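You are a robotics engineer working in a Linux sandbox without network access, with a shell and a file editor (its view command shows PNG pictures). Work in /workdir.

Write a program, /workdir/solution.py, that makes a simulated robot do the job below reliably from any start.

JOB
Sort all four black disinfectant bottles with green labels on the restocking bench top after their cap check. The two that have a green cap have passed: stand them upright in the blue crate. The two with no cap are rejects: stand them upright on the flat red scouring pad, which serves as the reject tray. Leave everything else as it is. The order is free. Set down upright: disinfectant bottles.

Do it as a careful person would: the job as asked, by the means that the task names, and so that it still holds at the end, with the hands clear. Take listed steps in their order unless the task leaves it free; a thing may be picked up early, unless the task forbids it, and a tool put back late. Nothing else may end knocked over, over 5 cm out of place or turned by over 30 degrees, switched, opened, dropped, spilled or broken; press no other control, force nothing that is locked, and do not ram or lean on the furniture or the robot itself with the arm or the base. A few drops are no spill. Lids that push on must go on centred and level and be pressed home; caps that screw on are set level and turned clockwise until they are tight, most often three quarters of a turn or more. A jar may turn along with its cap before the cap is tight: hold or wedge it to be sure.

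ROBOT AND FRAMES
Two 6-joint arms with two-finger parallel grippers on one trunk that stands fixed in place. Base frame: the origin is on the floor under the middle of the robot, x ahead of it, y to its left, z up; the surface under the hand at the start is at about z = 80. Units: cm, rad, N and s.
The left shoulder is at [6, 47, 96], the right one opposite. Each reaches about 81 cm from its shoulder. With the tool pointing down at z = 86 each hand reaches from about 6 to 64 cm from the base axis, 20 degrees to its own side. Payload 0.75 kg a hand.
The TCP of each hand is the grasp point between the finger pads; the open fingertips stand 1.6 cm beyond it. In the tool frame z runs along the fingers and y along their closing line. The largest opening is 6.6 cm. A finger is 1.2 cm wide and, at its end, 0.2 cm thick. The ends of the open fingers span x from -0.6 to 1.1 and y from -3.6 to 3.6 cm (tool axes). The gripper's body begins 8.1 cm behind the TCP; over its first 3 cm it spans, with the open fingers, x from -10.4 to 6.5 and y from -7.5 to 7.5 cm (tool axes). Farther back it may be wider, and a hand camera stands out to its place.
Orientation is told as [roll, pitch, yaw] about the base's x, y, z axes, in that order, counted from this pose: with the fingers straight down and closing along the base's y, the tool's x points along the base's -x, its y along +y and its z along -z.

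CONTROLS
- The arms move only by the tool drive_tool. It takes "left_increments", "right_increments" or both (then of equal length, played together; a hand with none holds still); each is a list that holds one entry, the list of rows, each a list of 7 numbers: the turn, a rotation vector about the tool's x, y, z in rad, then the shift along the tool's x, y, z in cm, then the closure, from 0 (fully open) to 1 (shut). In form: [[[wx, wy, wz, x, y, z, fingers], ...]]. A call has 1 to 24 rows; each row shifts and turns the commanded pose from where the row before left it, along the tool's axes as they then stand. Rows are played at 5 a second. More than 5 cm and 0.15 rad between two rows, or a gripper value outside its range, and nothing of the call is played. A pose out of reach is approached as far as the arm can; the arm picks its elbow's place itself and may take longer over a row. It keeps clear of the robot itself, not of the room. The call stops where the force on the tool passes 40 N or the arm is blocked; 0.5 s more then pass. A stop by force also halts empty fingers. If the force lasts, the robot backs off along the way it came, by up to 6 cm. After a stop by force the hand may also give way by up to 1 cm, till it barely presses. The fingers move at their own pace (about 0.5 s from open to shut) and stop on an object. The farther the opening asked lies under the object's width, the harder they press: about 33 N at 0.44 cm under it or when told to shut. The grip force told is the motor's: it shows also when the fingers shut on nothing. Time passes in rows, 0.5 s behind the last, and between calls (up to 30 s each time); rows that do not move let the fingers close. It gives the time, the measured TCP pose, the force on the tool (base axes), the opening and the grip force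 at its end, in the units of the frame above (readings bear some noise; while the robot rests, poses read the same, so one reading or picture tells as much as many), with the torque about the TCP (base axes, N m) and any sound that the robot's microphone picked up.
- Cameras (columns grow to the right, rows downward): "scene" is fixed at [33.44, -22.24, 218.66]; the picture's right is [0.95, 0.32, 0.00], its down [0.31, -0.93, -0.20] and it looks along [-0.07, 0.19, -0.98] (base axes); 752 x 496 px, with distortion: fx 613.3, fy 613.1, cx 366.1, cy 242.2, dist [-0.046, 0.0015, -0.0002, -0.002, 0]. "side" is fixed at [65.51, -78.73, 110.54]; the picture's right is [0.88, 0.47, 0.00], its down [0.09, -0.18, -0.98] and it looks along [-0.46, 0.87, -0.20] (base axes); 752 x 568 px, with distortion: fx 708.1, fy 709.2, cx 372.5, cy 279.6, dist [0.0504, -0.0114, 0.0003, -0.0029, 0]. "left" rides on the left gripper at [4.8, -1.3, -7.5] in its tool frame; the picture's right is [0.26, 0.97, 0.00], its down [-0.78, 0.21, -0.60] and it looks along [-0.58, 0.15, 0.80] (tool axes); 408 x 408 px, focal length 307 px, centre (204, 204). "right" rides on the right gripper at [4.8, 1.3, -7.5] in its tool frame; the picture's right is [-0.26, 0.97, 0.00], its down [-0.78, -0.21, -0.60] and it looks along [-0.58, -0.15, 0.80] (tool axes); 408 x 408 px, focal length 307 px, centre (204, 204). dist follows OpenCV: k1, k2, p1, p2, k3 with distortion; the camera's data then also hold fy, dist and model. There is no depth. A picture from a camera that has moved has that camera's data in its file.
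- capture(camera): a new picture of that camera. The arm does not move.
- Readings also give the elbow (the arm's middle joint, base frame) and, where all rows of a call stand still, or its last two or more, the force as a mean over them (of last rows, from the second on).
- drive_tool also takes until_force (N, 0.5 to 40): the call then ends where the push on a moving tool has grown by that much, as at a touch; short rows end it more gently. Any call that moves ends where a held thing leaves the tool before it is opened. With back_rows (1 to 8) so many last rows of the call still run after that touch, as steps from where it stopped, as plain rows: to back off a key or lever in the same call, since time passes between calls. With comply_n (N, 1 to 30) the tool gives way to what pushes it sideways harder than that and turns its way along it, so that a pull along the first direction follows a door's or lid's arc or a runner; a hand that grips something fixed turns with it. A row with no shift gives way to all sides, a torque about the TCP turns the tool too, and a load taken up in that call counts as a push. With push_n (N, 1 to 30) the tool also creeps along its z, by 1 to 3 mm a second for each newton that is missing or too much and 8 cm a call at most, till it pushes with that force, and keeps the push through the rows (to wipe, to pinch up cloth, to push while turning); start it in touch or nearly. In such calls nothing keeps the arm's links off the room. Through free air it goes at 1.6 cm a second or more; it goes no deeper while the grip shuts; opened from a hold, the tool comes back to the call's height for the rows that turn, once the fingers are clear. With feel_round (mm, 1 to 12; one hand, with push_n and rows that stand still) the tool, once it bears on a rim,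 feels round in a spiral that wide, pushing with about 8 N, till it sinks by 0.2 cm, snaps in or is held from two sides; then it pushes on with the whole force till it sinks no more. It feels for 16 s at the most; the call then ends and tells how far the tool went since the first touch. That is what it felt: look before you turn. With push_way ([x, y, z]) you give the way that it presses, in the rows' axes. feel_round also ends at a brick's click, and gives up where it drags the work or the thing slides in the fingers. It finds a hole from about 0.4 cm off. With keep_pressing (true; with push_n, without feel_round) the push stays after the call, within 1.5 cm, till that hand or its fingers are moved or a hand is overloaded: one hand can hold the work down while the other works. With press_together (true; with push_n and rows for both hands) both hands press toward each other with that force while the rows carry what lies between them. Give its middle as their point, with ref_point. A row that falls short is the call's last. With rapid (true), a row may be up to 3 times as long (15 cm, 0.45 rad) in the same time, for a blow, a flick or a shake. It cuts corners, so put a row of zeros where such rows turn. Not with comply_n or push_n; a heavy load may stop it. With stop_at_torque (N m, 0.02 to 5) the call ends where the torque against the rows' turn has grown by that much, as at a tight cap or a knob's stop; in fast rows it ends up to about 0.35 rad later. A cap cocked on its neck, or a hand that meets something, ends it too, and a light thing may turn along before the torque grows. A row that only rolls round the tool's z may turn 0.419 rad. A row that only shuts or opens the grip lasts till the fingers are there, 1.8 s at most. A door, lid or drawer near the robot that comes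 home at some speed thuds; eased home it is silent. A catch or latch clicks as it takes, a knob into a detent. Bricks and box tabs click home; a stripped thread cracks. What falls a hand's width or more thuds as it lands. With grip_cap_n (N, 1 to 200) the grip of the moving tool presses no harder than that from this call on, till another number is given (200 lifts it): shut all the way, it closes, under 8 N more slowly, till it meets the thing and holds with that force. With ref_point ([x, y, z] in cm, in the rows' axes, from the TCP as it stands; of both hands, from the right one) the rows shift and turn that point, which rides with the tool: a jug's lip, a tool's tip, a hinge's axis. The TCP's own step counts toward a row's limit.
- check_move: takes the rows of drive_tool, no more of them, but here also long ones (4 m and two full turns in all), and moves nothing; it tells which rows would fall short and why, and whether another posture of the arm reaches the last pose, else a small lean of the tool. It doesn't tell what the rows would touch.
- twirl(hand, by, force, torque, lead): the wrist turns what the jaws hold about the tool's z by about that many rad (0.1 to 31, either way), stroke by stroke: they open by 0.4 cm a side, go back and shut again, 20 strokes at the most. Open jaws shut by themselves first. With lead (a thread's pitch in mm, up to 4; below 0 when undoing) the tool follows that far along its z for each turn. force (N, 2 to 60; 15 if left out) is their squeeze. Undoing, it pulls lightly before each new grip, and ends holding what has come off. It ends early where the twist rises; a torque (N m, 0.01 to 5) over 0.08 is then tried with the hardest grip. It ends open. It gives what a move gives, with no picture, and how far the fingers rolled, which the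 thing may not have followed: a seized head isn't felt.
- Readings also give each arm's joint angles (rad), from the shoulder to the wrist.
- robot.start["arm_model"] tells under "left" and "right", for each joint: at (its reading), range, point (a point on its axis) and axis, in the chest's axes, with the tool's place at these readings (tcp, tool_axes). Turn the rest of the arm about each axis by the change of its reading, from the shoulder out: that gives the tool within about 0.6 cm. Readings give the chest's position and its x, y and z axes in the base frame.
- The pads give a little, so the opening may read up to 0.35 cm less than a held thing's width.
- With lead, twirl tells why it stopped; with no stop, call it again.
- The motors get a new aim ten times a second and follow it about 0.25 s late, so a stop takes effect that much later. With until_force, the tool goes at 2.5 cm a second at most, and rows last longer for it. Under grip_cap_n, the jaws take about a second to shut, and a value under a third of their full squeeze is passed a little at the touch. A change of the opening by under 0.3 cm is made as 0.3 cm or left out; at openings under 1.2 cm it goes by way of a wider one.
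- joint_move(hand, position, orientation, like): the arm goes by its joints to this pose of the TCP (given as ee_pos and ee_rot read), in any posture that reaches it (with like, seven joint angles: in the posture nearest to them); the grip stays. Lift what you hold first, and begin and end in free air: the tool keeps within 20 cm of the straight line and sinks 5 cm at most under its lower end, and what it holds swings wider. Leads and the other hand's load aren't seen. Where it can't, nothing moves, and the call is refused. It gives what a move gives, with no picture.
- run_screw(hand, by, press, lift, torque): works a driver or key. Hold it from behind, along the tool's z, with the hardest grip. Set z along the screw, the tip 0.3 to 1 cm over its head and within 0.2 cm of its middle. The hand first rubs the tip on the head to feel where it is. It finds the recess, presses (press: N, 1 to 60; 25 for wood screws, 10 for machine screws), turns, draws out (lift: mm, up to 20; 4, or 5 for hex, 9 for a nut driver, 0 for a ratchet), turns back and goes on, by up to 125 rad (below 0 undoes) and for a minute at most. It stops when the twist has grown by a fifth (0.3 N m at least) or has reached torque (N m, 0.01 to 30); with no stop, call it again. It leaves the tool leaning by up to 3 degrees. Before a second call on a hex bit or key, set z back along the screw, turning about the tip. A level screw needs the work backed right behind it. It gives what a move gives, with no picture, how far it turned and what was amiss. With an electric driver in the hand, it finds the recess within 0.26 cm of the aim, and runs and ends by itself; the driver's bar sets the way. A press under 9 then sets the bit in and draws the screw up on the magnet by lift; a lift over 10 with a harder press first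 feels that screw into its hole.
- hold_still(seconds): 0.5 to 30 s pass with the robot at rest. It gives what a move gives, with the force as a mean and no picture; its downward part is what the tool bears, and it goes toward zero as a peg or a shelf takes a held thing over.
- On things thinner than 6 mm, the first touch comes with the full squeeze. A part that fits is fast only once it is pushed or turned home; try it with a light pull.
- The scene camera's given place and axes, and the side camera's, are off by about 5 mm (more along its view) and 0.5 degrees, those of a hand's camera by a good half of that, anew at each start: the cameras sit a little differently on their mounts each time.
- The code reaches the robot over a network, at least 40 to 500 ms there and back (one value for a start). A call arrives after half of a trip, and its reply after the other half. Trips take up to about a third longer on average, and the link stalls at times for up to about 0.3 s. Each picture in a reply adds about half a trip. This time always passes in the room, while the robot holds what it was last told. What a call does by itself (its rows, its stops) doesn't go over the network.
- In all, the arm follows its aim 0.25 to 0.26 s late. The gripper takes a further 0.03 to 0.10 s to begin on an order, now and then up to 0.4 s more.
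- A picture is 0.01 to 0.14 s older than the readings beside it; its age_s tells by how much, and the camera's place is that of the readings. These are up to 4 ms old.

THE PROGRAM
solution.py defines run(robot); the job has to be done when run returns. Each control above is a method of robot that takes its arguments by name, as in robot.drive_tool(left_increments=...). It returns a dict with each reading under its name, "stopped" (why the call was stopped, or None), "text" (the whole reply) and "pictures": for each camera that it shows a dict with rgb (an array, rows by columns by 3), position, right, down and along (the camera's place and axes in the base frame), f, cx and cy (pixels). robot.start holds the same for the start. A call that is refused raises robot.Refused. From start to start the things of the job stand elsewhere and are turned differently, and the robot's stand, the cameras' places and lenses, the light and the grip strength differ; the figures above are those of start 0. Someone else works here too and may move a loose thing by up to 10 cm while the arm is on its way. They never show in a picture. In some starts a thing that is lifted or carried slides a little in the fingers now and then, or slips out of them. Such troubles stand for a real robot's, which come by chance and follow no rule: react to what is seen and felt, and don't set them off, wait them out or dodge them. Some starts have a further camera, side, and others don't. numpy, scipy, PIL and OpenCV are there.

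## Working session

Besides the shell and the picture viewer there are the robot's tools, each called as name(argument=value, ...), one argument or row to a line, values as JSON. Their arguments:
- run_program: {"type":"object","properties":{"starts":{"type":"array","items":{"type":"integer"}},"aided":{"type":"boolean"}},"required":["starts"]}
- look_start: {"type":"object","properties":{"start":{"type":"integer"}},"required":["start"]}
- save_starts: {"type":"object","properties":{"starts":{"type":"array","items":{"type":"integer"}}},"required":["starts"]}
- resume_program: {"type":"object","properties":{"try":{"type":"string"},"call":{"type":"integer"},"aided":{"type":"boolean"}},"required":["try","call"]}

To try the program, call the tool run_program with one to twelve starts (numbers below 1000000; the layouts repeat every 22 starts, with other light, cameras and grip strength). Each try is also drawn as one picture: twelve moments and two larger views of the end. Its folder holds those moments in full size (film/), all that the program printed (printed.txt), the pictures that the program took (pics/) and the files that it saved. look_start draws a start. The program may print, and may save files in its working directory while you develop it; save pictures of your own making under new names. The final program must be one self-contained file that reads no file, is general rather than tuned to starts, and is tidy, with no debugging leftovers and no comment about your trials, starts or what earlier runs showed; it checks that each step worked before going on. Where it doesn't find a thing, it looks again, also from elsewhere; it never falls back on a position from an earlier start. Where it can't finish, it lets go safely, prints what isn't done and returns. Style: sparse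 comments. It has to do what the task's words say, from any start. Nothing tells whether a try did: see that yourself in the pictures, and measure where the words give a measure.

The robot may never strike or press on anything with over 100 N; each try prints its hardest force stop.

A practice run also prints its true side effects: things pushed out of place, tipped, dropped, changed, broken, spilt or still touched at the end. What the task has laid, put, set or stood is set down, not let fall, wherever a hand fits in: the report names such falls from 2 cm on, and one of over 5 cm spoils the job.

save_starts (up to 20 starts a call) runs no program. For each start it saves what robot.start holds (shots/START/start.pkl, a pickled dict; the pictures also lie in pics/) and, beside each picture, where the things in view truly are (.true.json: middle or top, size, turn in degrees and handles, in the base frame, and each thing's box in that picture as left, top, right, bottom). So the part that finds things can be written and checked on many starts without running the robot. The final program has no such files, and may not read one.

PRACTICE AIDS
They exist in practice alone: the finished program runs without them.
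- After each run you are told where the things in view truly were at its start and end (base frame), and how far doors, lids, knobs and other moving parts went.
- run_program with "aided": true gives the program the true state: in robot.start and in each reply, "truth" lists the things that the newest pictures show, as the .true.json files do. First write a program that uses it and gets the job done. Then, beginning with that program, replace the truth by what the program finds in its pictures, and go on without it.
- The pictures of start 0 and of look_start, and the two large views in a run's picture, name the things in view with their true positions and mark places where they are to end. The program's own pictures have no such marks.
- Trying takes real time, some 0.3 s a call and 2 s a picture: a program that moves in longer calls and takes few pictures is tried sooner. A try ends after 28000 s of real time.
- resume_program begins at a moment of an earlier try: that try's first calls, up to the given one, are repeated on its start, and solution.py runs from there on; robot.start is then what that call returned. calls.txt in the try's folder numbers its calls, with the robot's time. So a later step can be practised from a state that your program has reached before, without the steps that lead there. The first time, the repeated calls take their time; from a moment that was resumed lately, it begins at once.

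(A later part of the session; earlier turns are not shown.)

run_program(
  starts=[130,131,133,135,137,139,140,142,143,144,145,148],
)

```text
start 130: the program ran to its end; ended at 244 s after 182 calls; force stops 0; side effects: none; picture: runs/026_start130/film.png
truly, at the start (base frame, cm): pine disinfectant bottle middle [33.6, 28.1, 89.3], turned -155.0 degrees; crate top [56.0, 17.9, 81.2], turned -90.0 degrees; pine disinfectant bottle middle [36.5, -10.9, 89.3], turned -174.0 degrees; pine disinfectant bottle middle [46.6, -16.9, 89.3], turned 76.0 degrees; scouring pad middle [63.4, -10.0, 80.5], turned -106.0 degrees; pine disinfectant bottle middle [41.1, -27.5, 89.3], turned 161.0 degrees; pine disinfectant cap middle [36.5, -10.9, 97.9], turned -174.0 degrees; pine disinfectant cap middle [33.6, 28.1, 97.9], turned -155.0 degrees; plastic crate middle [56.0, 17.9, 86.0], turned -90.0 degrees
truly, at the end (base frame, cm): pine disinfectant bottle middle [51.9, 23.8, 90.5], turned -147.0 degrees; crate top [56.0, 17.9, 81.2], turned -90.0 degrees; pine disinfectant bottle middle [56.2, 12.5, 90.5], turned -147.0 degrees; pine disinfectant bottle middle [61.9, -13.0, 90.0], turned 70.0 degrees; scouring pad middle [63.5, -9.9, 80.4], turned -106.0 degrees; pine disinfectant bottle middle [65.3, -5.8, 90.0], turned 166.0 degrees; bathroom cleaner cap middle [55.0, -60.0, 104.0], turned -95.0 degrees; pine disinfectant cap middle [51.9, 23.8, 99.1], turned -147.0 degrees; bathroom cleaner bottle middle [55.0, -60.0, 92.1], turned -95.0 degrees; toilet cleaner cap middle [56.4, -72.2, 101.1], turned -85.0 degrees
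truly, parts that move: print key slides from 0 (shut) to 4 (open) mm: -0 at the start, -0 to -0 on the way, -0 at the end; kitchen scale tare button slides from 0 (shut) to 2 (open) mm: -0 at the start, -0 to -0 on the way, -0 at the end; clear key slides from 0 (shut) to 4 (open) mm: -0 at the start, -0 to -0 on the way, -0 at the end; floor soap pump slides from 0 (shut) to 30 (open) mm: -0 at the start, -0 to -0 on the way, -0 at the end
Looking again: the two cameras disagree on the bottle's place
The capped bottles stand in the crate and the open ones on the pad.

start 131: the program ran to its end; ended at 247 s after 158 calls; force stops 0; side effects: none; picture: runs/026_start131/film.png
truly, at the start (base frame, cm): pine disinfectant bottle middle [32.4, 20.5, 89.3], turned 40.0 degrees; crate top [55.4, 19.8, 81.2], turned 85.0 degrees; pine disinfectant bottle middle [29.3, 9.5, 89.3], turned -62.0 degrees; pine disinfectant bottle middle [38.5, -4.8, 89.3], turned 19.0 degrees; scouring pad middle [55.9, -12.3, 80.5], turned 99.0 degrees; pine disinfectant bottle middle [28.2, -4.8, 89.3], turned -59.0 degrees; pine disinfectant cap middle [32.4, 20.5, 97.9], turned 40.0 degrees; pine disinfectant cap middle [29.3, 9.5, 97.9], turned -62.0 degrees; plastic crate middle [55.4, 19.8, 86.0], turned 85.0 degrees
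truly, at the end (base frame, cm): pine disinfectant bottle middle [55.9, 25.2, 90.5], turned 61.0 degrees; crate top [55.4, 19.8, 81.2], turned 85.0 degrees; pine disinfectant bottle middle [50.3, 14.7, 90.5], turned -38.0 degrees; pine disinfectant bottle middle [55.8, -16.0, 90.1], turned -1.0 degrees; scouring pad middle [56.0, -12.2, 80.4], turned 99.0 degrees; pine disinfectant bottle middle [56.3, -8.5, 90.1], turned -78.0 degrees; bathroom cleaner cap middle [55.0, -65.0, 104.0], turned -95.0 degrees; pine disinfectant cap middle [55.9, 25.2, 99.1], turned 61.0 degrees; pine disinfectant cap middle [50.3, 14.7, 99.1], turned -38.0 degrees; bathroom cleaner bottle middle [55.0, -65.0, 92.1], turned -95.0 degrees
truly, parts that move: kitchen scale tare button slides from 0 (shut) to 2 (open) mm: -0 at the start, -0 to -0 on the way, -0 at the end; floor soap pump slides from 0 (shut) to 30 (open) mm: -0 at the start, -0 to -0 on the way, -0 at the end
Looking again: the two cameras disagree on the bottle's place
The capped bottles stand in the crate and the open ones on the pad.

start 133: the program ran to its end; ended at 198 s after 148 calls; force stops 0; side effects: none; picture: runs/026_start133/film.png
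truly, at the start (base frame, cm): pine disinfectant bottle middle [36.1, 17.2, 89.3], turned 158.0 degrees; crate top [56.0, 24.5, 81.2], turned -90.0 degrees; pine disinfectant bottle middle [31.3, 7.8, 89.3], turned 23.0 degrees; pine disinfectant bottle middle [42.5, 0.0, 89.3], turned 77.0 degrees; scouring pad middle [50.6, -22.2, 80.5], turned -115.0 degrees; pine disinfectant bottle middle [34.9, -14.0, 89.3], turned 48.0 degrees; pine disinfectant cap middle [36.1, 17.2, 97.9], turned 158.0 degrees; pine disinfectant cap middle [31.3, 7.8, 97.9], turned 23.0 degrees; plastic crate middle [56.0, 24.5, 86.0], turned -90.0 degrees; measuring jug middle [77.5, 7.4, 87.2], turned 90.0 degrees
truly, at the end (base frame, cm): pine disinfectant bottle middle [55.9, 29.8, 90.5], turned -177.0 degrees; crate top [56.0, 24.5, 81.2], turned -90.0 degrees; pine disinfectant bottle middle [51.8, 18.4, 90.5], turned 47.0 degrees; pine disinfectant bottle middle [48.6, -25.2, 90.0], turned 53.0 degrees; scouring pad middle [50.6, -22.2, 80.4], turned -115.0 degrees; pine disinfectant bottle middle [52.9, -19.6, 90.0], turned 30.0 degrees; bathroom cleaner cap middle [55.0, -65.0, 104.0], turned -95.0 degrees; pine disinfectant cap middle [55.9, 29.8, 99.1], turned -177.0 degrees; pine disinfectant cap middle [51.8, 18.4, 99.1], turned 47.0 degrees; bathroom cleaner bottle middle [55.0, -65.0, 92.1], turned -95.0 degrees
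truly, parts that move: kitchen scale tare button slides from 0 (shut) to 2 (open) mm: -0 at the start, -0 to -0 on the way, -0 at the end; floor soap pump slides from 0 (shut) to 30 (open) mm: -0 at the start, -0 to -0 on the way, -0 at the end; print key slides from 0 (shut) to 4 (open) mm: -0 at the start, -0 to -0 on the way, -0 at the end
The capped bottles stand in the crate and the open ones on the pad.

start 135: the program ran to its end; ended at 225 s after 147 calls; force stops 0; side effects: none; picture: runs/026_start135/film.png
truly, at the start (base frame, cm): pine disinfectant bottle middle [30.6, 27.3, 89.3], turned 108.0 degrees; crate top [54.4, 27.0, 81.2], turned 82.0 degrees; pine disinfectant bottle middle [27.8, 16.3, 89.3], turned 13.0 degrees; pine disinfectant bottle middle [33.9, 0.3, 89.3], turned -94.0 degrees; scouring pad middle [63.4, -7.3, 80.5], turned -169.0 degrees; pine disinfectant bottle middle [31.6, -24.9, 89.3], turned -100.0 degrees; pine disinfectant cap middle [30.6, 27.3, 97.9], turned 108.0 degrees; pine disinfectant cap middle [27.8, 16.3, 97.9], turned 13.0 degrees; plastic crate middle [54.4, 27.0, 86.0], turned 82.0 degrees
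truly, at the end (base frame, cm): pine disinfectant bottle middle [55.2, 32.5, 90.5], turned 130.0 degrees; crate top [54.4, 27.0, 81.2], turned 82.0 degrees; pine disinfectant bottle middle [52.6, 21.4, 90.5], turned 38.0 degrees; pine disinfectant bottle middle [67.5, -4.9, 90.0], turned -123.0 degrees; scouring pad middle [63.4, -7.3, 80.4], turned -169.0 degrees; pine disinfectant bottle middle [59.8, -8.6, 90.0], turned -107.0 degrees; bathroom cleaner cap middle [55.0, -60.0, 104.0], turned -95.0 degrees; pine disinfectant cap middle [55.2, 32.5, 99.1], turned 130.0 degrees; pine disinfectant cap middle [52.6, 21.4, 99.1], turned 38.0 degrees; bathroom cleaner bottle middle [55.0, -60.0, 92.1], turned -95.0 degrees; toilet cleaner cap middle [56.4, -72.2, 101.1], turned -85.0 degrees; plastic crate middle [54.4, 27.0, 86.0], turned 82.0 degrees
truly, parts that move: kitchen scale tare button slides from 0 (shut) to 2 (open) mm: -0 at the start, -0 to -0 on the way, -0 at the end; print key slides from 0 (shut) to 4 (open) mm: -0 at the start, -0 to -0 on the way, -0 at the end; clear key slides from 0 (shut) to 4 (open) mm: -0 at the start, -0 to -0 on the way, -0 at the end; checker power switch turns from 8 (shut) to -8 (open) degrees: -8 at the start, -8 to -8 on the way, -8 at the end; floor soap pump slides from 0 (shut) to 30 (open) mm: -0 at the start, -0 to -0 on the way, -0 at the end
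The capped bottles stand in the crate and the open ones on the pad.

start 137: the program ran to its end; ended at 227 s after 145 calls; force stops 0; side effects: none; picture: runs/026_start137/film.png
truly, at the start (base frame, cm): pine disinfectant bottle middle [33.5, 16.0, 89.3], turned 67.0 degrees; crate top [63.5, 24.0, 81.2], turned -163.0 degrees; pine disinfectant bottle middle [33.2, -2.4, 89.3], turned -135.0 degrees; pine disinfectant bottle middle [31.9, -19.3, 89.3], turned -10.0 degrees; scouring pad middle [52.9, -11.3, 80.5], turned 61.0 degrees; pine disinfectant bottle middle [47.3, -27.5, 89.3], turned 132.0 degrees; pine disinfectant cap middle [33.5, 16.0, 97.9], turned 67.0 degrees; pine disinfectant cap middle [33.2, -2.4, 97.9], turned -135.0 degrees; plastic crate middle [63.5, 24.0, 86.0], turned -163.0 degrees
truly, at the end (base frame, cm): pine disinfectant bottle middle [56.6, 26.5, 90.5], turned 93.0 degrees; crate top [63.5, 24.0, 81.2], turned -163.0 degrees; pine disinfectant bottle middle [55.7, 17.5, 90.5], turned -105.0 degrees; pine disinfectant bottle middle [55.9, -8.6, 90.1], turned -20.0 degrees; scouring pad middle [53.0, -11.3, 80.4], turned 61.0 degrees; pine disinfectant bottle middle [49.8, -14.7, 90.1], turned 143.0 degrees; bathroom cleaner cap middle [55.0, -65.0, 104.0], turned -95.0 degrees; pine disinfectant cap middle [56.6, 26.5, 99.1], turned 93.0 degrees; bathroom cleaner bottle middle [55.0, -65.0, 92.1], turned -95.0 degrees; pine disinfectant cap middle [55.7, 17.5, 99.1], turned -105.0 degrees; toilet cleaner cap middle [56.4, -77.2, 101.1], turned -85.0 degrees
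truly, parts that move: floor soap pump slides from 0 (shut) to 30 (open) mm: -0 at the start, -0 to -0 on the way, -0 at the end; kitchen scale tare button slides from 0 (shut) to 2 (open) mm: -0 at the start, -0 to -0 on the way, -0 at the end; print key slides from 0 (shut) to 4 (open) mm: -0 at the start, -0 to -0 on the way, -0 at the end; clear key slides from 0 (shut) to 4 (open) mm: -0 at the start, -0 to -0 on the way, -0 at the end; checker power switch turns from 8 (shut) to -8 (open) degrees: -8 at the start, -8 to -8 on the way, -8 at the end
The capped bottles stand in the crate and the open ones on the pad.

start 139: the program ran to its end; ended at 189 s after 147 calls; force stops 0; side effects: none; picture: runs/026_start139/film.png
truly, at the start (base frame, cm): pine disinfectant bottle middle [32.6, 24.4, 89.3], turned 72.0 degrees; crate top [60.9, 25.0, 81.2], turned -15.0 degrees; pine disinfectant bottle middle [38.4, -5.1, 89.3], turned 120.0 degrees; pine disinfectant bottle middle [45.5, -14.9, 89.3], turned -10.0 degrees; scouring pad middle [55.9, -32.9, 80.5], turned 171.0 degrees; pine disinfectant bottle middle [36.9, -40.6, 89.3], turned -159.0 degrees; pine disinfectant cap middle [32.6, 24.4, 97.9], turned 72.0 degrees; pine disinfectant cap middle [38.4, -5.1, 97.9], turned 120.0 degrees; plastic crate middle [60.9, 25.0, 86.0], turned -15.0 degrees; bathroom cleaner cap middle [60.0, -60.0, 104.0], turned -95.0 degrees
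truly, at the end (base frame, cm): pine disinfectant bottle middle [56.4, 30.2, 90.5], turned 94.0 degrees; crate top [60.9, 25.0, 81.2], turned -15.0 degrees; pine disinfectant bottle middle [51.0, 22.4, 90.5], turned 150.0 degrees; pine disinfectant bottle middle [51.7, -31.4, 90.0], turned -30.0 degrees; scouring pad middle [56.0, -32.9, 80.4], turned 171.0 degrees; pine disinfectant bottle middle [59.0, -34.3, 90.0], turned -158.0 degrees; pine disinfectant cap middle [56.4, 30.2, 99.1], turned 94.0 degrees; pine disinfectant cap middle [51.0, 22.4, 99.1], turned 150.0 degrees; bathroom cleaner cap middle [60.0, -60.0, 104.0], turned -95.0 degrees; bathroom cleaner bottle middle [60.0, -60.0, 92.1], turned -95.0 degrees
truly, parts that move: print key slides from 0 (shut) to 4 (open) mm: -0 at the start, -0 to -0 on the way, -0 at the end; clear key slides from 0 (shut) to 4 (open) mm: -0 at the start, -0 to -0 on the way, -0 at the end; kitchen scale tare button slides from 0 (shut) to 2 (open) mm: -0 at the start, -0 to -0 on the way, -0 at the end; checker power switch turns from 8 (shut) to -8 (open) degrees: -8 at the start, -8 to -8 on the way, -8 at the end
The capped bottles stand in the crate and the open ones on the pad.

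start 140: the program ran to its end; ended at 201 s after 152 calls; force stops 0; side effects: none; picture: runs/026_start140/film.png
truly, at the start (base frame, cm): pine disinfectant bottle middle [28.2, 19.9, 89.3], turned -111.0 degrees; crate top [51.5, 17.0, 81.2], turned -90.0 degrees; pine disinfectant bottle middle [32.7, 5.7, 89.3], turned 155.0 degrees; pine disinfectant bottle middle [33.4, -8.4, 89.3], turned -86.0 degrees; scouring pad middle [47.5, -13.2, 80.5], turned -118.0 degrees; pine disinfectant bottle middle [36.2, -36.0, 89.3], turned -151.0 degrees; pine disinfectant cap middle [32.7, 5.7, 97.9], turned 155.0 degrees; pine disinfectant cap middle [28.2, 19.9, 97.9], turned -111.0 degrees; plastic crate middle [51.5, 17.0, 86.0], turned -90.0 degrees
truly, at the end (base frame, cm): pine disinfectant bottle middle [46.7, 11.8, 90.5], turned -100.0 degrees; crate top [51.5, 17.0, 81.2], turned -90.0 degrees; pine disinfectant bottle middle [51.4, 22.2, 90.5], turned -177.0 degrees; pine disinfectant bottle middle [49.4, -10.3, 90.1], turned -102.0 degrees; scouring pad middle [47.6, -13.2, 80.4], turned -118.0 degrees; pine disinfectant bottle middle [44.6, -15.9, 90.1], turned -133.0 degrees; bathroom cleaner cap middle [55.0, -65.0, 104.0], turned -95.0 degrees; pine disinfectant cap middle [51.4, 22.2, 99.1], turned -177.0 degrees; bathroom cleaner bottle middle [55.0, -65.0, 92.1], turned -95.0 degrees; pine disinfectant cap middle [46.7, 11.8, 99.1], turned -100.0 degrees
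truly, parts that move: kitchen scale tare button slides from 0 (shut) to 2 (open) mm: -0 at the start, -0 to -0 on the way, -0 at the end; floor soap pump slides from 0 (shut) to 30 (open) mm: -0 at the start, -0 to -0 on the way, -0 at the end; print key slides from 0 (shut) to 4 (open) mm: -0 at the start, -0 to -0 on the way, -0 at the end; clear key slides from 0 (shut) to 4 (open) mm: -0 at the start, -0 to -0 on the way, -0 at the end
The capped bottles stand in the crate and the open ones on the pad.

start 142: the program ran to its end; ended at 283 s after 180 calls; force stops 0; side effects: none; picture: runs/026_start142/film.png
truly, at the start (base frame, cm): pine disinfectant bottle middle [32.8, 10.2, 89.3], turned -45.0 degrees; crate top [57.9, 7.3, 81.2], turned 91.0 degrees; pine disinfectant bottle middle [39.5, -2.2, 89.3], turned -75.0 degrees; pine disinfectant bottle middle [34.8, -19.3, 89.3], turned -104.0 degrees; scouring pad middle [61.8, -37.1, 80.5], turned -82.0 degrees; pine disinfectant bottle middle [49.9, -25.4, 89.3], turned -179.0 degrees; pine disinfectant cap middle [32.8, 10.2, 97.9], turned -45.0 degrees; pine disinfectant cap middle [39.5, -2.2, 97.9], turned -75.0 degrees; plastic crate middle [57.9, 7.3, 86.0], turned 91.0 degrees; bathroom cleaner cap middle [60.0, -65.0, 104.0], turned -95.0 degrees
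truly, at the end (base frame, cm): pine disinfectant bottle middle [53.8, 2.0, 90.5], turned -41.0 degrees; crate top [57.9, 7.3, 81.2], turned 91.0 degrees; pine disinfectant bottle middle [53.2, 16.8, 90.5], turned -52.0 degrees; pine disinfectant bottle middle [61.2, -40.9, 90.0], turned -136.0 degrees; scouring pad middle [61.9, -37.1, 80.4], turned -82.0 degrees; pine disinfectant bottle middle [61.7, -33.2, 90.0], turned 170.0 degrees; bathroom cleaner cap middle [60.0, -65.0, 104.0], turned -95.0 degrees; pine disinfectant cap middle [53.2, 16.8, 99.1], turned -52.0 degrees
truly, parts that move: kitchen scale tare button slides from 0 (shut) to 2 (open) mm: -0 at the start, -0 to -0 on the way, -0 at the end; print key slides from 0 (shut) to 4 (open) mm: -0 at the start, -0 to -0 on the way, -0 at the end; clear key slides from 0 (shut) to 4 (open) mm: -0 at the start, -0 to -0 on the way, -0 at the end; checker power switch turns from 8 (shut) to -8 (open) degrees: -8 at the start, -8 to -8 on the way, -8 at the end; label printer lid turns from 0 (shut) to 105 (open) degrees: -0 at the start, -0 to -0 on the way, -0 at the end; floor soap pump slides from 0 (shut) to 30 (open) mm: -0 at the start, -0 to -0 on the way, -0 at the end
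Looking again: stopped in row 8 (left hand): the held thing left the tool; the commanded pose is now the measured one
The capped bottles stand in the crate and the open ones on the pad.

start 143: the program ran to its end; ended at 261 s after 158 calls; force stops 0; side effects: none; picture: runs/026_start143/film.png
truly, at the start (base frame, cm): pine disinfectant bottle middle [33.1, 12.3, 89.3], turned 142.0 degrees; crate top [61.0, 21.3, 81.2], turned -90.0 degrees; pine disinfectant bottle middle [31.2, -5.5, 89.3], turned -157.0 degrees; pine disinfectant bottle middle [43.3, -10.3, 89.3], turned -40.0 degrees; scouring pad middle [65.1, -22.1, 80.5], turned 80.0 degrees; pine disinfectant bottle middle [34.9, -28.9, 89.3], turned 95.0 degrees; pine disinfectant cap middle [33.1, 12.3, 97.9], turned 142.0 degrees; pine disinfectant cap middle [31.2, -5.5, 97.9], turned -157.0 degrees; plastic crate middle [61.0, 21.3, 86.0], turned -90.0 degrees
truly, at the end (base frame, cm): pine disinfectant bottle middle [56.4, 27.1, 90.5], turned 171.0 degrees; crate top [61.0, 21.3, 81.2], turned -90.0 degrees; pine disinfectant bottle middle [56.2, 15.9, 90.5], turned -126.0 degrees; pine disinfectant bottle middle [66.7, -19.0, 90.1], turned -54.0 degrees; scouring pad middle [65.2, -22.1, 80.4], turned 80.0 degrees; pine disinfectant bottle middle [62.9, -25.6, 90.1], turned 84.0 degrees; pine disinfectant cap middle [56.4, 27.1, 99.1], turned 171.0 degrees; bathroom cleaner cap middle [60.0, -65.0, 104.0], turned -95.0 degrees
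truly, parts that move: kitchen scale tare button slides from 0 (shut) to 2 (open) mm: -0 at the start, -0 to -0 on the way, -0 at the end; print key slides from 0 (shut) to 4 (open) mm: -0 at the start, -0 to -0 on the way, -0 at the end; floor soap pump slides from 0 (shut) to 30 (open) mm: -0 at the start, -0 to -0 on the way, -0 at the end; clear key slides from 0 (shut) to 4 (open) mm: -0 at the start, -0 to -0 on the way, -0 at the end; checker power switch turns from 8 (shut) to -8 (open) degrees: -8 at the start, -8 to -8 on the way, -8 at the end
The capped bottles stand in the crate and the open ones on the pad.

start 144: the program ran to its end; ended at 288 s after 159 calls; force stops 0; side effects: none; picture: runs/026_start144/film.png
truly, at the start (base frame, cm): pine disinfectant bottle middle [36.9, 33.4, 89.3], turned -143.0 degrees; crate top [60.2, 19.1, 81.2], turned -92.0 degrees; pine disinfectant bottle middle [37.3, 9.6, 89.3], turned -64.0 degrees; pine disinfectant bottle middle [39.4, -6.0, 89.3], turned -65.0 degrees; scouring pad middle [61.6, -7.4, 80.5], turned 157.0 degrees; pine disinfectant bottle middle [44.0, -21.6, 89.3], turned 84.0 degrees; pine disinfectant cap middle [37.3, 9.6, 97.9], turned -64.0 degrees; pine disinfectant cap middle [36.9, 33.4, 97.9], turned -143.0 degrees; plastic crate middle [60.2, 19.1, 86.0], turned -92.0 degrees
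truly, at the end (base frame, cm): pine disinfectant bottle middle [55.9, 24.5, 90.5], turned -143.0 degrees; crate top [60.2, 19.1, 81.2], turned -92.0 degrees; pine disinfectant bottle middle [56.3, 13.3, 90.5], turned -47.0 degrees; pine disinfectant bottle middle [57.8, -6.9, 90.1], turned -77.0 degrees; scouring pad middle [61.6, -7.4, 80.4], turned 157.0 degrees; pine disinfectant bottle middle [44.0, -21.6, 89.3], turned 84.0 degrees; bathroom cleaner cap middle [60.0, -60.0, 104.0], turned -95.0 degrees; pine disinfectant cap middle [55.9, 24.5, 99.1], turned -143.0 degrees; bathroom cleaner bottle middle [60.0, -60.0, 92.1], turned -95.0 degrees
truly, parts that move: kitchen scale tare button slides from 0 (shut) to 2 (open) mm: -0 at the start, -0 to -0 on the way, -0 at the end; floor soap pump slides from 0 (shut) to 30 (open) mm: -0 at the start, -0 to -0 on the way, -0 at the end; print key slides from 0 (shut) to 4 (open) mm: -0 at the start, -0 to -0 on the way, -0 at the end
Looking again: no free place can be reached with this grip
Looking again: no free place can be reached with this grip
Looking again: no free place can be reached with this grip
Not done: the open bottle at [ 83.1 -10.9] is not on the pad.

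start 145: the program ran to its end; ended at 260 s after 192 calls; force stops 0; side effects: none; picture: runs/026_start145/film.png
truly, at the start (base frame, cm): pine disinfectant bottle middle [33.7, 17.0, 89.3], turned -166.0 degrees; crate top [60.5, 27.7, 81.2], turned 85.0 degrees; pine disinfectant bottle middle [30.7, 4.3, 89.3], turned -86.0 degrees; pine disinfectant bottle middle [44.1, 3.1, 89.3], turned -114.0 degrees; scouring pad middle [65.1, -5.1, 80.5], turned -54.0 degrees; pine disinfectant bottle middle [41.0, -14.8, 89.3], turned -129.0 degrees; pine disinfectant cap middle [33.7, 17.0, 97.9], turned -166.0 degrees; pine disinfectant cap middle [30.7, 4.3, 97.9], turned -86.0 degrees; plastic crate middle [60.5, 27.7, 86.0], turned 85.0 degrees
truly, at the end (base frame, cm): pine disinfectant bottle middle [56.6, 33.5, 90.5], turned -135.0 degrees; crate top [60.5, 27.7, 81.2], turned 85.0 degrees; pine disinfectant bottle middle [55.9, 22.0, 90.5], turned -55.0 degrees; pine disinfectant bottle middle [62.4, -2.2, 90.1], turned -129.0 degrees; scouring pad middle [65.1, -5.1, 80.4], turned -54.0 degrees; pine disinfectant bottle middle [68.2, -7.1, 90.1], turned -136.0 degrees; pine disinfectant cap middle [56.6, 33.5, 99.1], turned -135.0 degrees; bathroom cleaner cap middle [60.0, -65.0, 104.0], turned -95.0 degrees; pine disinfectant cap middle [55.9, 22.0, 99.1], turned -55.0 degrees
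truly, parts that move: kitchen scale tare button slides from 0 (shut) to 2 (open) mm: -0 at the start, -0 to -0 on the way, -0 at the end; floor soap pump slides from 0 (shut) to 30 (open) mm: -0 at the start, -0 to -0 on the way, -0 at the end
Looking again: stopped in row 9 (left hand): the held thing left the tool; the commanded pose is now the measured one
The capped bottles stand in the crate and the open ones on the pad.

start 148: the program ran to its end; ended at 245 s after 160 calls; force stops 0; side effects: none; picture: runs/026_start148/film.png
truly, at the start (base frame, cm): pine disinfectant bottle middle [44.0, 5.4, 89.3], turned 13.0 degrees; crate top [59.2, 29.9, 81.2], turned 157.0 degrees; pine disinfectant bottle middle [29.2, -9.5, 89.3], turned 176.0 degrees; pine disinfectant bottle middle [38.0, -14.3, 89.3], turned 57.0 degrees; scouring pad middle [54.7, -7.2, 80.5], turned 9.0 degrees; pine disinfectant bottle middle [40.0, -27.9, 89.3], turned 16.0 degrees; pine disinfectant cap middle [29.2, -9.5, 97.9], turned 176.0 degrees; pine disinfectant cap middle [44.0, 5.4, 97.9], turned 13.0 degrees; plastic crate middle [59.2, 29.9, 86.0], turned 157.0 degrees; bathroom cleaner cap middle [55.0, -60.0, 104.0], turned -95.0 degrees
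truly, at the end (base frame, cm): pine disinfectant bottle middle [53.5, 32.5, 90.5], turned 40.0 degrees; crate top [59.2, 29.9, 81.2], turned 157.0 degrees; pine disinfectant bottle middle [61.6, 23.7, 90.5], turned -138.0 degrees; pine disinfectant bottle middle [51.3, -9.3, 90.1], turned 51.0 degrees; scouring pad middle [54.8, -7.1, 80.4], turned 9.0 degrees; pine disinfectant bottle middle [58.0, -5.9, 90.1], turned 27.0 degrees; bathroom cleaner cap middle [55.0, -60.0, 104.0], turned -95.0 degrees; pine disinfectant cap middle [53.5, 32.5, 99.1], turned 40.0 degrees; bathroom cleaner bottle middle [55.0, -60.0, 92.1], turned -95.0 degrees; toilet cleaner cap middle [56.4, -72.2, 101.1], turned -85.0 degrees; pine disinfectant cap middle [61.6, 23.7, 99.1], turned -138.0 degrees
truly, parts that move: print key slides from 0 (shut) to 4 (open) mm: -0 at the start, -0 to -0 on the way, -0 at the end; kitchen scale tare button slides from 0 (shut) to 2 (open) mm: -0 at the start, -0 to -0 on the way, -0 at the end; clear key slides from 0 (shut) to 4 (open) mm: -0 at the start, -0 to -0 on the way, -0 at the end; checker power switch turns from 8 (shut) to -8 (open) degrees: -8 at the start, -8 to -8 on the way, -8 at the end; floor soap pump slides from 0 (shut) to 30 (open) mm: -0 at the start, -0 to -0 on the way, -0 at the end
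The capped bottles stand in the crate and the open ones on the pad.
```

```bash
cd /workdir && ls && ls runs | tail -20 && cat runs/026_start144/printed.txt | head -50 && head -100 runs/026_start144/trace.txt
```

```text
dev
parts
pics
runs
shots
solution.py
start0
020_start127
020_start128
020_start129
021_start126
022_start126
023_start105
024_start105
025_start126
026_start130
026_start131
026_start133
026_start135
026_start137
026_start139
026_start140
026_start142
026_start143
026_start144
026_start145
026_start148
Looking again: no free place can be reached with this grip
Looking again: no free place can be reached with this grip
Looking again: no free place can be reached with this grip
Not done: the open bottle at [ 83.1 -10.9] is not on the pad.
survey C[38.1 32.4 80. ] C[38.5  9.  80. ] o[40.6 -6.2 80. ] o[ 83.8 -10.8  80. ] pad[62.5  -7.74 -0.39] crate[61.55 18.    1.55] local []
move right [40.63 -6.18 97.7   0.    0.79] [58.74 -7.16 98.6   0.    0.79]
  sight 1 [39.8  -6.16 97.03] moved [-0.83  0.02 -0.67] tool [ 0.91  0.75 11.05] axis [ 0.7 -1. ] w 6.61
  glance C[38.1 32.4 80. ] C[38.5  9.  80. ] o[ 83.8 -10.8  80. ] o[ 45.2 -21.6  80. ] pad[62.5  -7.74 -0.39] crate[61.55 18.    1.55]
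  sight 3 [39.96 -6.47 97.22] moved [ 0.16 -0.31  0.19] tool [ 0.06 -0.31  5.  ] axis [ 1.8 -2.1] w 6.61
  sight 4 [40.05 -6.64 97.45] moved [ 0.09 -0.17  0.23] tool [-0.48 -0.24  0.18] axis [ 1.9 -2.6] w 6.61
  tie [40.63 -6.18 80.  ] [-0.58 -0.46]
  sight 5 [39.6  -6.84 99.79] moved [-0.19 -0.19 -0.13] tool [-0.06  0.03  0.35] axis [0.7 0.7] w 2.7
  carried [ 39.92  -6.43 102.2 ] neck [ 39.68  -6.74 101.27] F [  1.1   0.4 -12.9]
  glance C[38.1 32.4 80. ] C[38.5  9.  80. ] o[ 83.8 -10.8  80. ] o[ 45.2 -21.6  80. ] pad[62.5  -7.74 -0.39] crate[61.55 18.    1.55]
  weak 7 0.49
  sight 7 [ 57.95  -7.51 102.37] moved [-0.06  0.08 -0.  ] tool [-0.06  0.13  0.36] axis [0.2 1. ] w 2.67
  carried [ 58.27  -7.54 103.1 ] neck [ 57.95  -7.51 102.37] F [-20.8 -14.7 -11.7]
  glance C[38.1 32.4 80. ] C[38.5  9.  80. ] o[ 83.8 -10.8  80. ] o[ 45.2 -21.6  80. ] pad[62.5  -7.74 -0.39] crate[61.55 18.    1.55]
  down [ 0.3   0.08 -0.26] F [11.   7.7 11. ]
  sight 9 [58.3  -7.55 98.24] moved [ 0.32 -0.66  0.74] tool [-0.48 -0.59 -0.27] axis [ 2.2 -2.4] w 6.58
survey C[38.1 32.5 80. ] C[38.4  9.  80. ] o[ 45.2 -21.6  80. ] o[ 83.8 -10.8  80. ] pad[62.41 -7.71  2.75] crate[61.54 17.99  1.55] local []
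move right [ 44.74 -21.98  97.7    0.     0.7 ] [58.18 -7.51 98.6   0.    0.7 ]
  sight 11 [ 44.1  -21.71  97.09] moved [-0.65  0.28 -0.61] tool [ 0.15  0.58 10.93] axis [ 1.9 -2.4] w 6.58
  glance C[38.1 32.5 80. ] C[38.4  9.  80. ] o[ 83.8 -10.8  80. ] o[58.9 -7.1 80.9] pad[62.41 -7.71  2.75] crate[61.54 17.99  1.55]
  sight 13 [ 44.29 -22.06  97.28] moved [ 0.2  -0.36  0.19] tool [-0.52 -0.58  4.73] axis [ 2.1 -2.1] w 6.58
  sight 14 [ 44.31 -22.21  97.51] moved [ 0.01 -0.15  0.23] tool [-0.35 -0.2   0.3 ] axis [ 2.4 -2.2] w 6.58
  tie [ 45.24 -21.59  80.  ] [-0.93 -0.62]
survey C[38.1 32.4 80. ] C[38.5  9.  80. ] o[ 83.9 -10.7  80. ] o[58.9 -7.1 80.9] pad[62.36 -7.7  -0.39] crate[61.47 18.    1.54] local [array([-3.4 , -0.74])]
move left [37.62 32.07 97.7   0.    0.35] [56.6  23.23 98.9   0.    0.35]
  sight 16 [37.31 32.78 97.79] moved [-0.31  0.71  0.09] tool [-1.37  0.38  9.03] axis [-3.   1.3] w 6.61
  glance C[38.5  9.  80. ] o[ 83.9 -10.7  80. ] o[58.9 -7.1 80.9] o[ 45.2 -21.6  80. ] pad[62.36 -7.7  -0.39] crate[61.47 18.    1.54]
  sight 18 [37.08 32.92 97.94] moved [-0.23  0.14  0.15] tool [-0.68  0.02  4.01] axis [-2.7  1.2] w 6.61
  sight 19 [36.9  33.02 98.15] moved [-0.19  0.1   0.21] tool [-0.21 -0.    0.28] axis [-2.7  1. ] w 6.61
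  tie [38.1  32.44 80.  ] [-1.21  0.59]
  sight 20 [ 36.67  33.16 102.48] moved [-0.23  0.14  0.33] tool [-0.19  0.03  0.17] axis [-1.4  0.5] w 3.45
  carried [ 37.11  32.93 102.2 ] neck [ 36.67  33.16 102.48] F [  2.   -1.1 -13.2]
  glance C[38.5  9.  80. ] o[ 83.9 -10.7  80. ] o[58.9 -7.1 80.9] o[ 45.2 -21.6  80. ] pad[62.36 -7.7  -0.39] crate[61.47 18.    1.54]
  sight 22 [ 42.1   25.84 114.96] moved [ 0.12 -0.22 -0.17] tool [-0.34 -0.1   0.4 ] axis [-2.1 -0. ] w 3.45
  carried [ 42.   26.  114.2] neck [ 42.1   25.84 114.96] F [-13.8   9.4 -18.1]
  sight 23 [ 51.93  26.18 115.11] moved [-0.14  0.19  0.16] tool [-0.18  0.02  0.18] axis [-2.3  0.9] w 3.45
  carried [ 52.   26.  114.2] neck [ 51.93  26.18 115.11] F [-24.5   9.8 -23.2]
  sight 24 [ 57.74  24.06 106.72] moved [-0.06  0.03  0.08] tool [-0.14  0.02  0.09] axis [-0.8 -0.4] w 3.45
  carried [ 58.   24.  106.2] neck [ 57.74  24.06 106.72] F [-26.7  11.1 -15.5]
  sight 25 [ 56.69  23.7  101.68] moved [ 0.02 -0.03 -0.08] tool [-0.15 -0.    0.18] axis [-0.6  1. ] w 3.45
  carried [ 56.25  23.68 103.4 ] neck [ 56.47  23.67 103.11] F [ -5.3   2.6 -13.4]
  glance C[38.5  9.  80. ] o[ 83.9 -10.7  80. ] o[58.9 -7.1 80.9] o[ 45.2 -21.6  80. ] pad[62.36 -7.7  -0.39] crate[61.47 18.    1.54]
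  down [-0.12  0.06  0.03] F [ 21.6 -11.8   6.1]
  sight 27 [55.92 24.25 99.28] moved [-0.34  0.27  0.07] tool [ 0.23  0.1  -0.02] axis [-0.2  1.5] w 6.61
  tie [56.83 23.72 81.2 ] [-0.91  0.53]
survey C[38.5  9.  80. ] C[56.8 23.7 81.2] o[ 45.2 -21.9  80. ] o[ 83.8 -10.8  80. ] pad[62.37 -7.7   2.75] crate[61.51 18.    1.55] local []
move right [ 44.33 -22.48  97.7    0.     0.87] [58.5  -5.68 98.6   0.    0.87]
  sight 29 [ 44.36 -21.85  97.06] moved [ 0.03  0.63 -0.64] tool [ 0.69  0.52 11.58] axis [ 0.5 -1. ] w 6.58
  glance C[38.5  9.  80. ] C[56.8 23.7 81.2] o[ 83.8 -10.8  80. ] o[59.  -7.1 80.9] pad[62.37 -7.7   2.75] crate[61.51 18.    1.55]
  sight 31 [ 44.47 -22.16  97.27] moved [ 0.11 -0.31  0.21] tool [ 0.12 -0.51  4.96] axis [ 1.4 -2.3] w 6.58
  sight 32 [ 44.46 -22.34  97.48] moved [-0.02 -0.18  0.21] tool [-0.35 -0.12  0.17] axis [ 1.4 -2.4] w 6.58
  tie [ 45.18 -21.93  80.  ] [-0.72 -0.42]
survey C[38.5  9.  80. ] C[56.8 23.7 81.2] o[ 83.8 -10.8  80. ] o[58.9 -7.1 80.9] pad[62.37 -7.69  2.75] crate[61.66 17.95  1.53] local [array([3.39, 0.75])]
move left [37.65  9.03 97.7   0.    0.52] [56.09 12.94 98.9   0.    0.52]
  sight 34 [37.41  8.46 98.08] moved [-0.24 -0.56  0.38] tool [-2.06 -0.73  9.65] axis [-1.2  0.9] w 6.61
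  glance C[56.8 23.7 81.2] o[ 83.8 -10.8  80. ] o[58.9 -7.1 80.9] o[ 45.2 -21.6  80. ] pad[62.37 -7.69  2.75] crate[61.66 17.95  1.53]
  sight 36 [37.16  8.75 98.21] moved [-0.24  0.29  0.13] tool [-0.28  0.04  4.46] axis [-1.1  0.9] w 6.61
  sight 37 [37.15  8.86 98.18] moved [-0.01  0.11 -0.03] tool [-0.14  0.1   0.48] axis [-1.1  1.4] w 6.61
  tie [38.48  9.   80.  ] [-1.33 -0.15]
  sight 38 [ 36.99   8.94 101.19] moved [-0.09  0.17  0.09] tool [-0.22  0.04  0.36] axis [-0.3 -0.1] w 3.42
  carried [ 37.19   8.64 102.2 ] neck [ 36.99   8.94 101.19] F [ -1.7   0.8 -13.6]
  glance C[56.8 23.7 81.2] o[ 83.8 -10.8  80. ] o[58.9 -7.1 80.9] o[ 45.2 -21.6  80. ] pad[62.37 -7.69  2.75] crate[61.66 17.95  1.53]
  sight 40 [ 42.12  15.86 114.02] moved [-0.18  0.08  0.21] tool [-0.15 -0.02  0.08] axis [0.3 0.4] w 3.42
  carried [ 42.   16.  114.2] neck [ 42.12  15.86 114.02] F [ -5.9   4.8 -15.3]
  sight 41 [ 51.97  16.02 114.74] moved [-0.11  0.14  0.09] tool [-0.05  0.04 -0.07] axis [0.7 1.9] w 3.42
  carried [ 52.   16.  114.2] neck [ 51.97  16.02 114.74] F [-25.1  15.5 -22.6]
  sight 42 [ 55.94  13.87 106.77] moved [ 0.06 -0.06 -0.08] tool [-0.08  0.02  0.03] axis [-0.2  1.9] w 3.42
  carried [ 56.   14.  106.2] neck [ 55.94  13.87 106.77] F [-4.1  1.8 -0.9]
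  sight 43 [ 55.93  13.18 104.32] moved [-0.21  0.1   0.1 ] tool [ 0.07 -0.02 -0.17] axis [ 1.  -0.6] w 3.42
  carried [ 56.04  12.92 103.4 ] neck [ 55.93  13.18 104.32] F [ 4.8 -2.6  5.6]
  glance C[56.8 23.7 81.2] o[ 83.8 -10.8  80. ] o[58.9 -7.1 80.9] o[ 45.2 -21.6  80. ] pad[62.37 -7.69  2.75] crate[61.66 17.95  1.53]
  down [ 0.06 -0.1   0.29] F [ 19.6 -14.1  10.3]
  sight 45 [56.28 12.93 99.38] moved [ 0.2   0.09 -0.24] tool [0.08 0.17 0.1 ] axis [-1.8  1.3] w 6.61
  tie [57.2  12.83 81.2 ] [-0.92  0.1 ]
survey C[56.9 23.5 81.2] C[57.2 12.8 81.2] o[ 45.2 -21.6  80. ] o[ 83.8 -10.8  80. ] pad[62.38 -7.72 -0.38] crate[61.45 18.02  1.54] local []
move right [ 44.41 -22.08  97.7    0.     0.7 ] [57.83 -7.39 98.6   0.    0.7 ]
  sight 47 [ 44.09 -21.77  97.14] moved [-0.32  0.31 -0.56] tool [ 0.02  0.4  11.04] axis [ 2.  -2.5] w 6.58
  glance C[56.9 23.5 81.2] C[57.2 12.8 81.2] o[ 83.8 -10.8  80. ] o[58.9 -7.1 80.9] pad[62.38 -7.72 -0.38] crate[61.45 18.02  1.54]
  sight 49 [ 44.33 -22.06  97.29] moved [ 0.24 -0.29  0.16] tool [-0.63 -0.36  4.82] axis [ 2.2 -2. ] w 6.58
  sight 50 [ 44.34 -22.21  97.51] moved [ 0.01 -0.15  0.22] tool [-0.43 -0.09  0.2 ] axis [ 2.5 -2.2] w 6.58
  tie [ 45.21 -21.58  80.  ] [-0.88 -0.63]
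survey C[56.9 23.5 81.2] C[57.2 12.8 81.2] o[ 83.8 -10.8  80. ] o[58.9 -7.1 80.9] pad[62.38 -7.7   2.75] crate[61.54 18.    1.55] local [array([3.44, 0.78])]
survey C[56.9 23.6 81.2] C[57.2 12.8 81.2] o[ 83.8 -10.8  80. ] o[59.  -7.1 80.9] pad[62.37 -7.7  -0.39] crate[61.46 18.02  1.55] local [array([-3.39, -0.77])]
survey C[56.9 23.6 81.2] C[57.2 12.8 81.2] o[ 83.8 -10.8  80. ] o[58.9 -7.1 80.9] pad[62.36 -7.7   2.75] crate[61.55 17.98  1.55] local [array([3.43, 0.74])]
```

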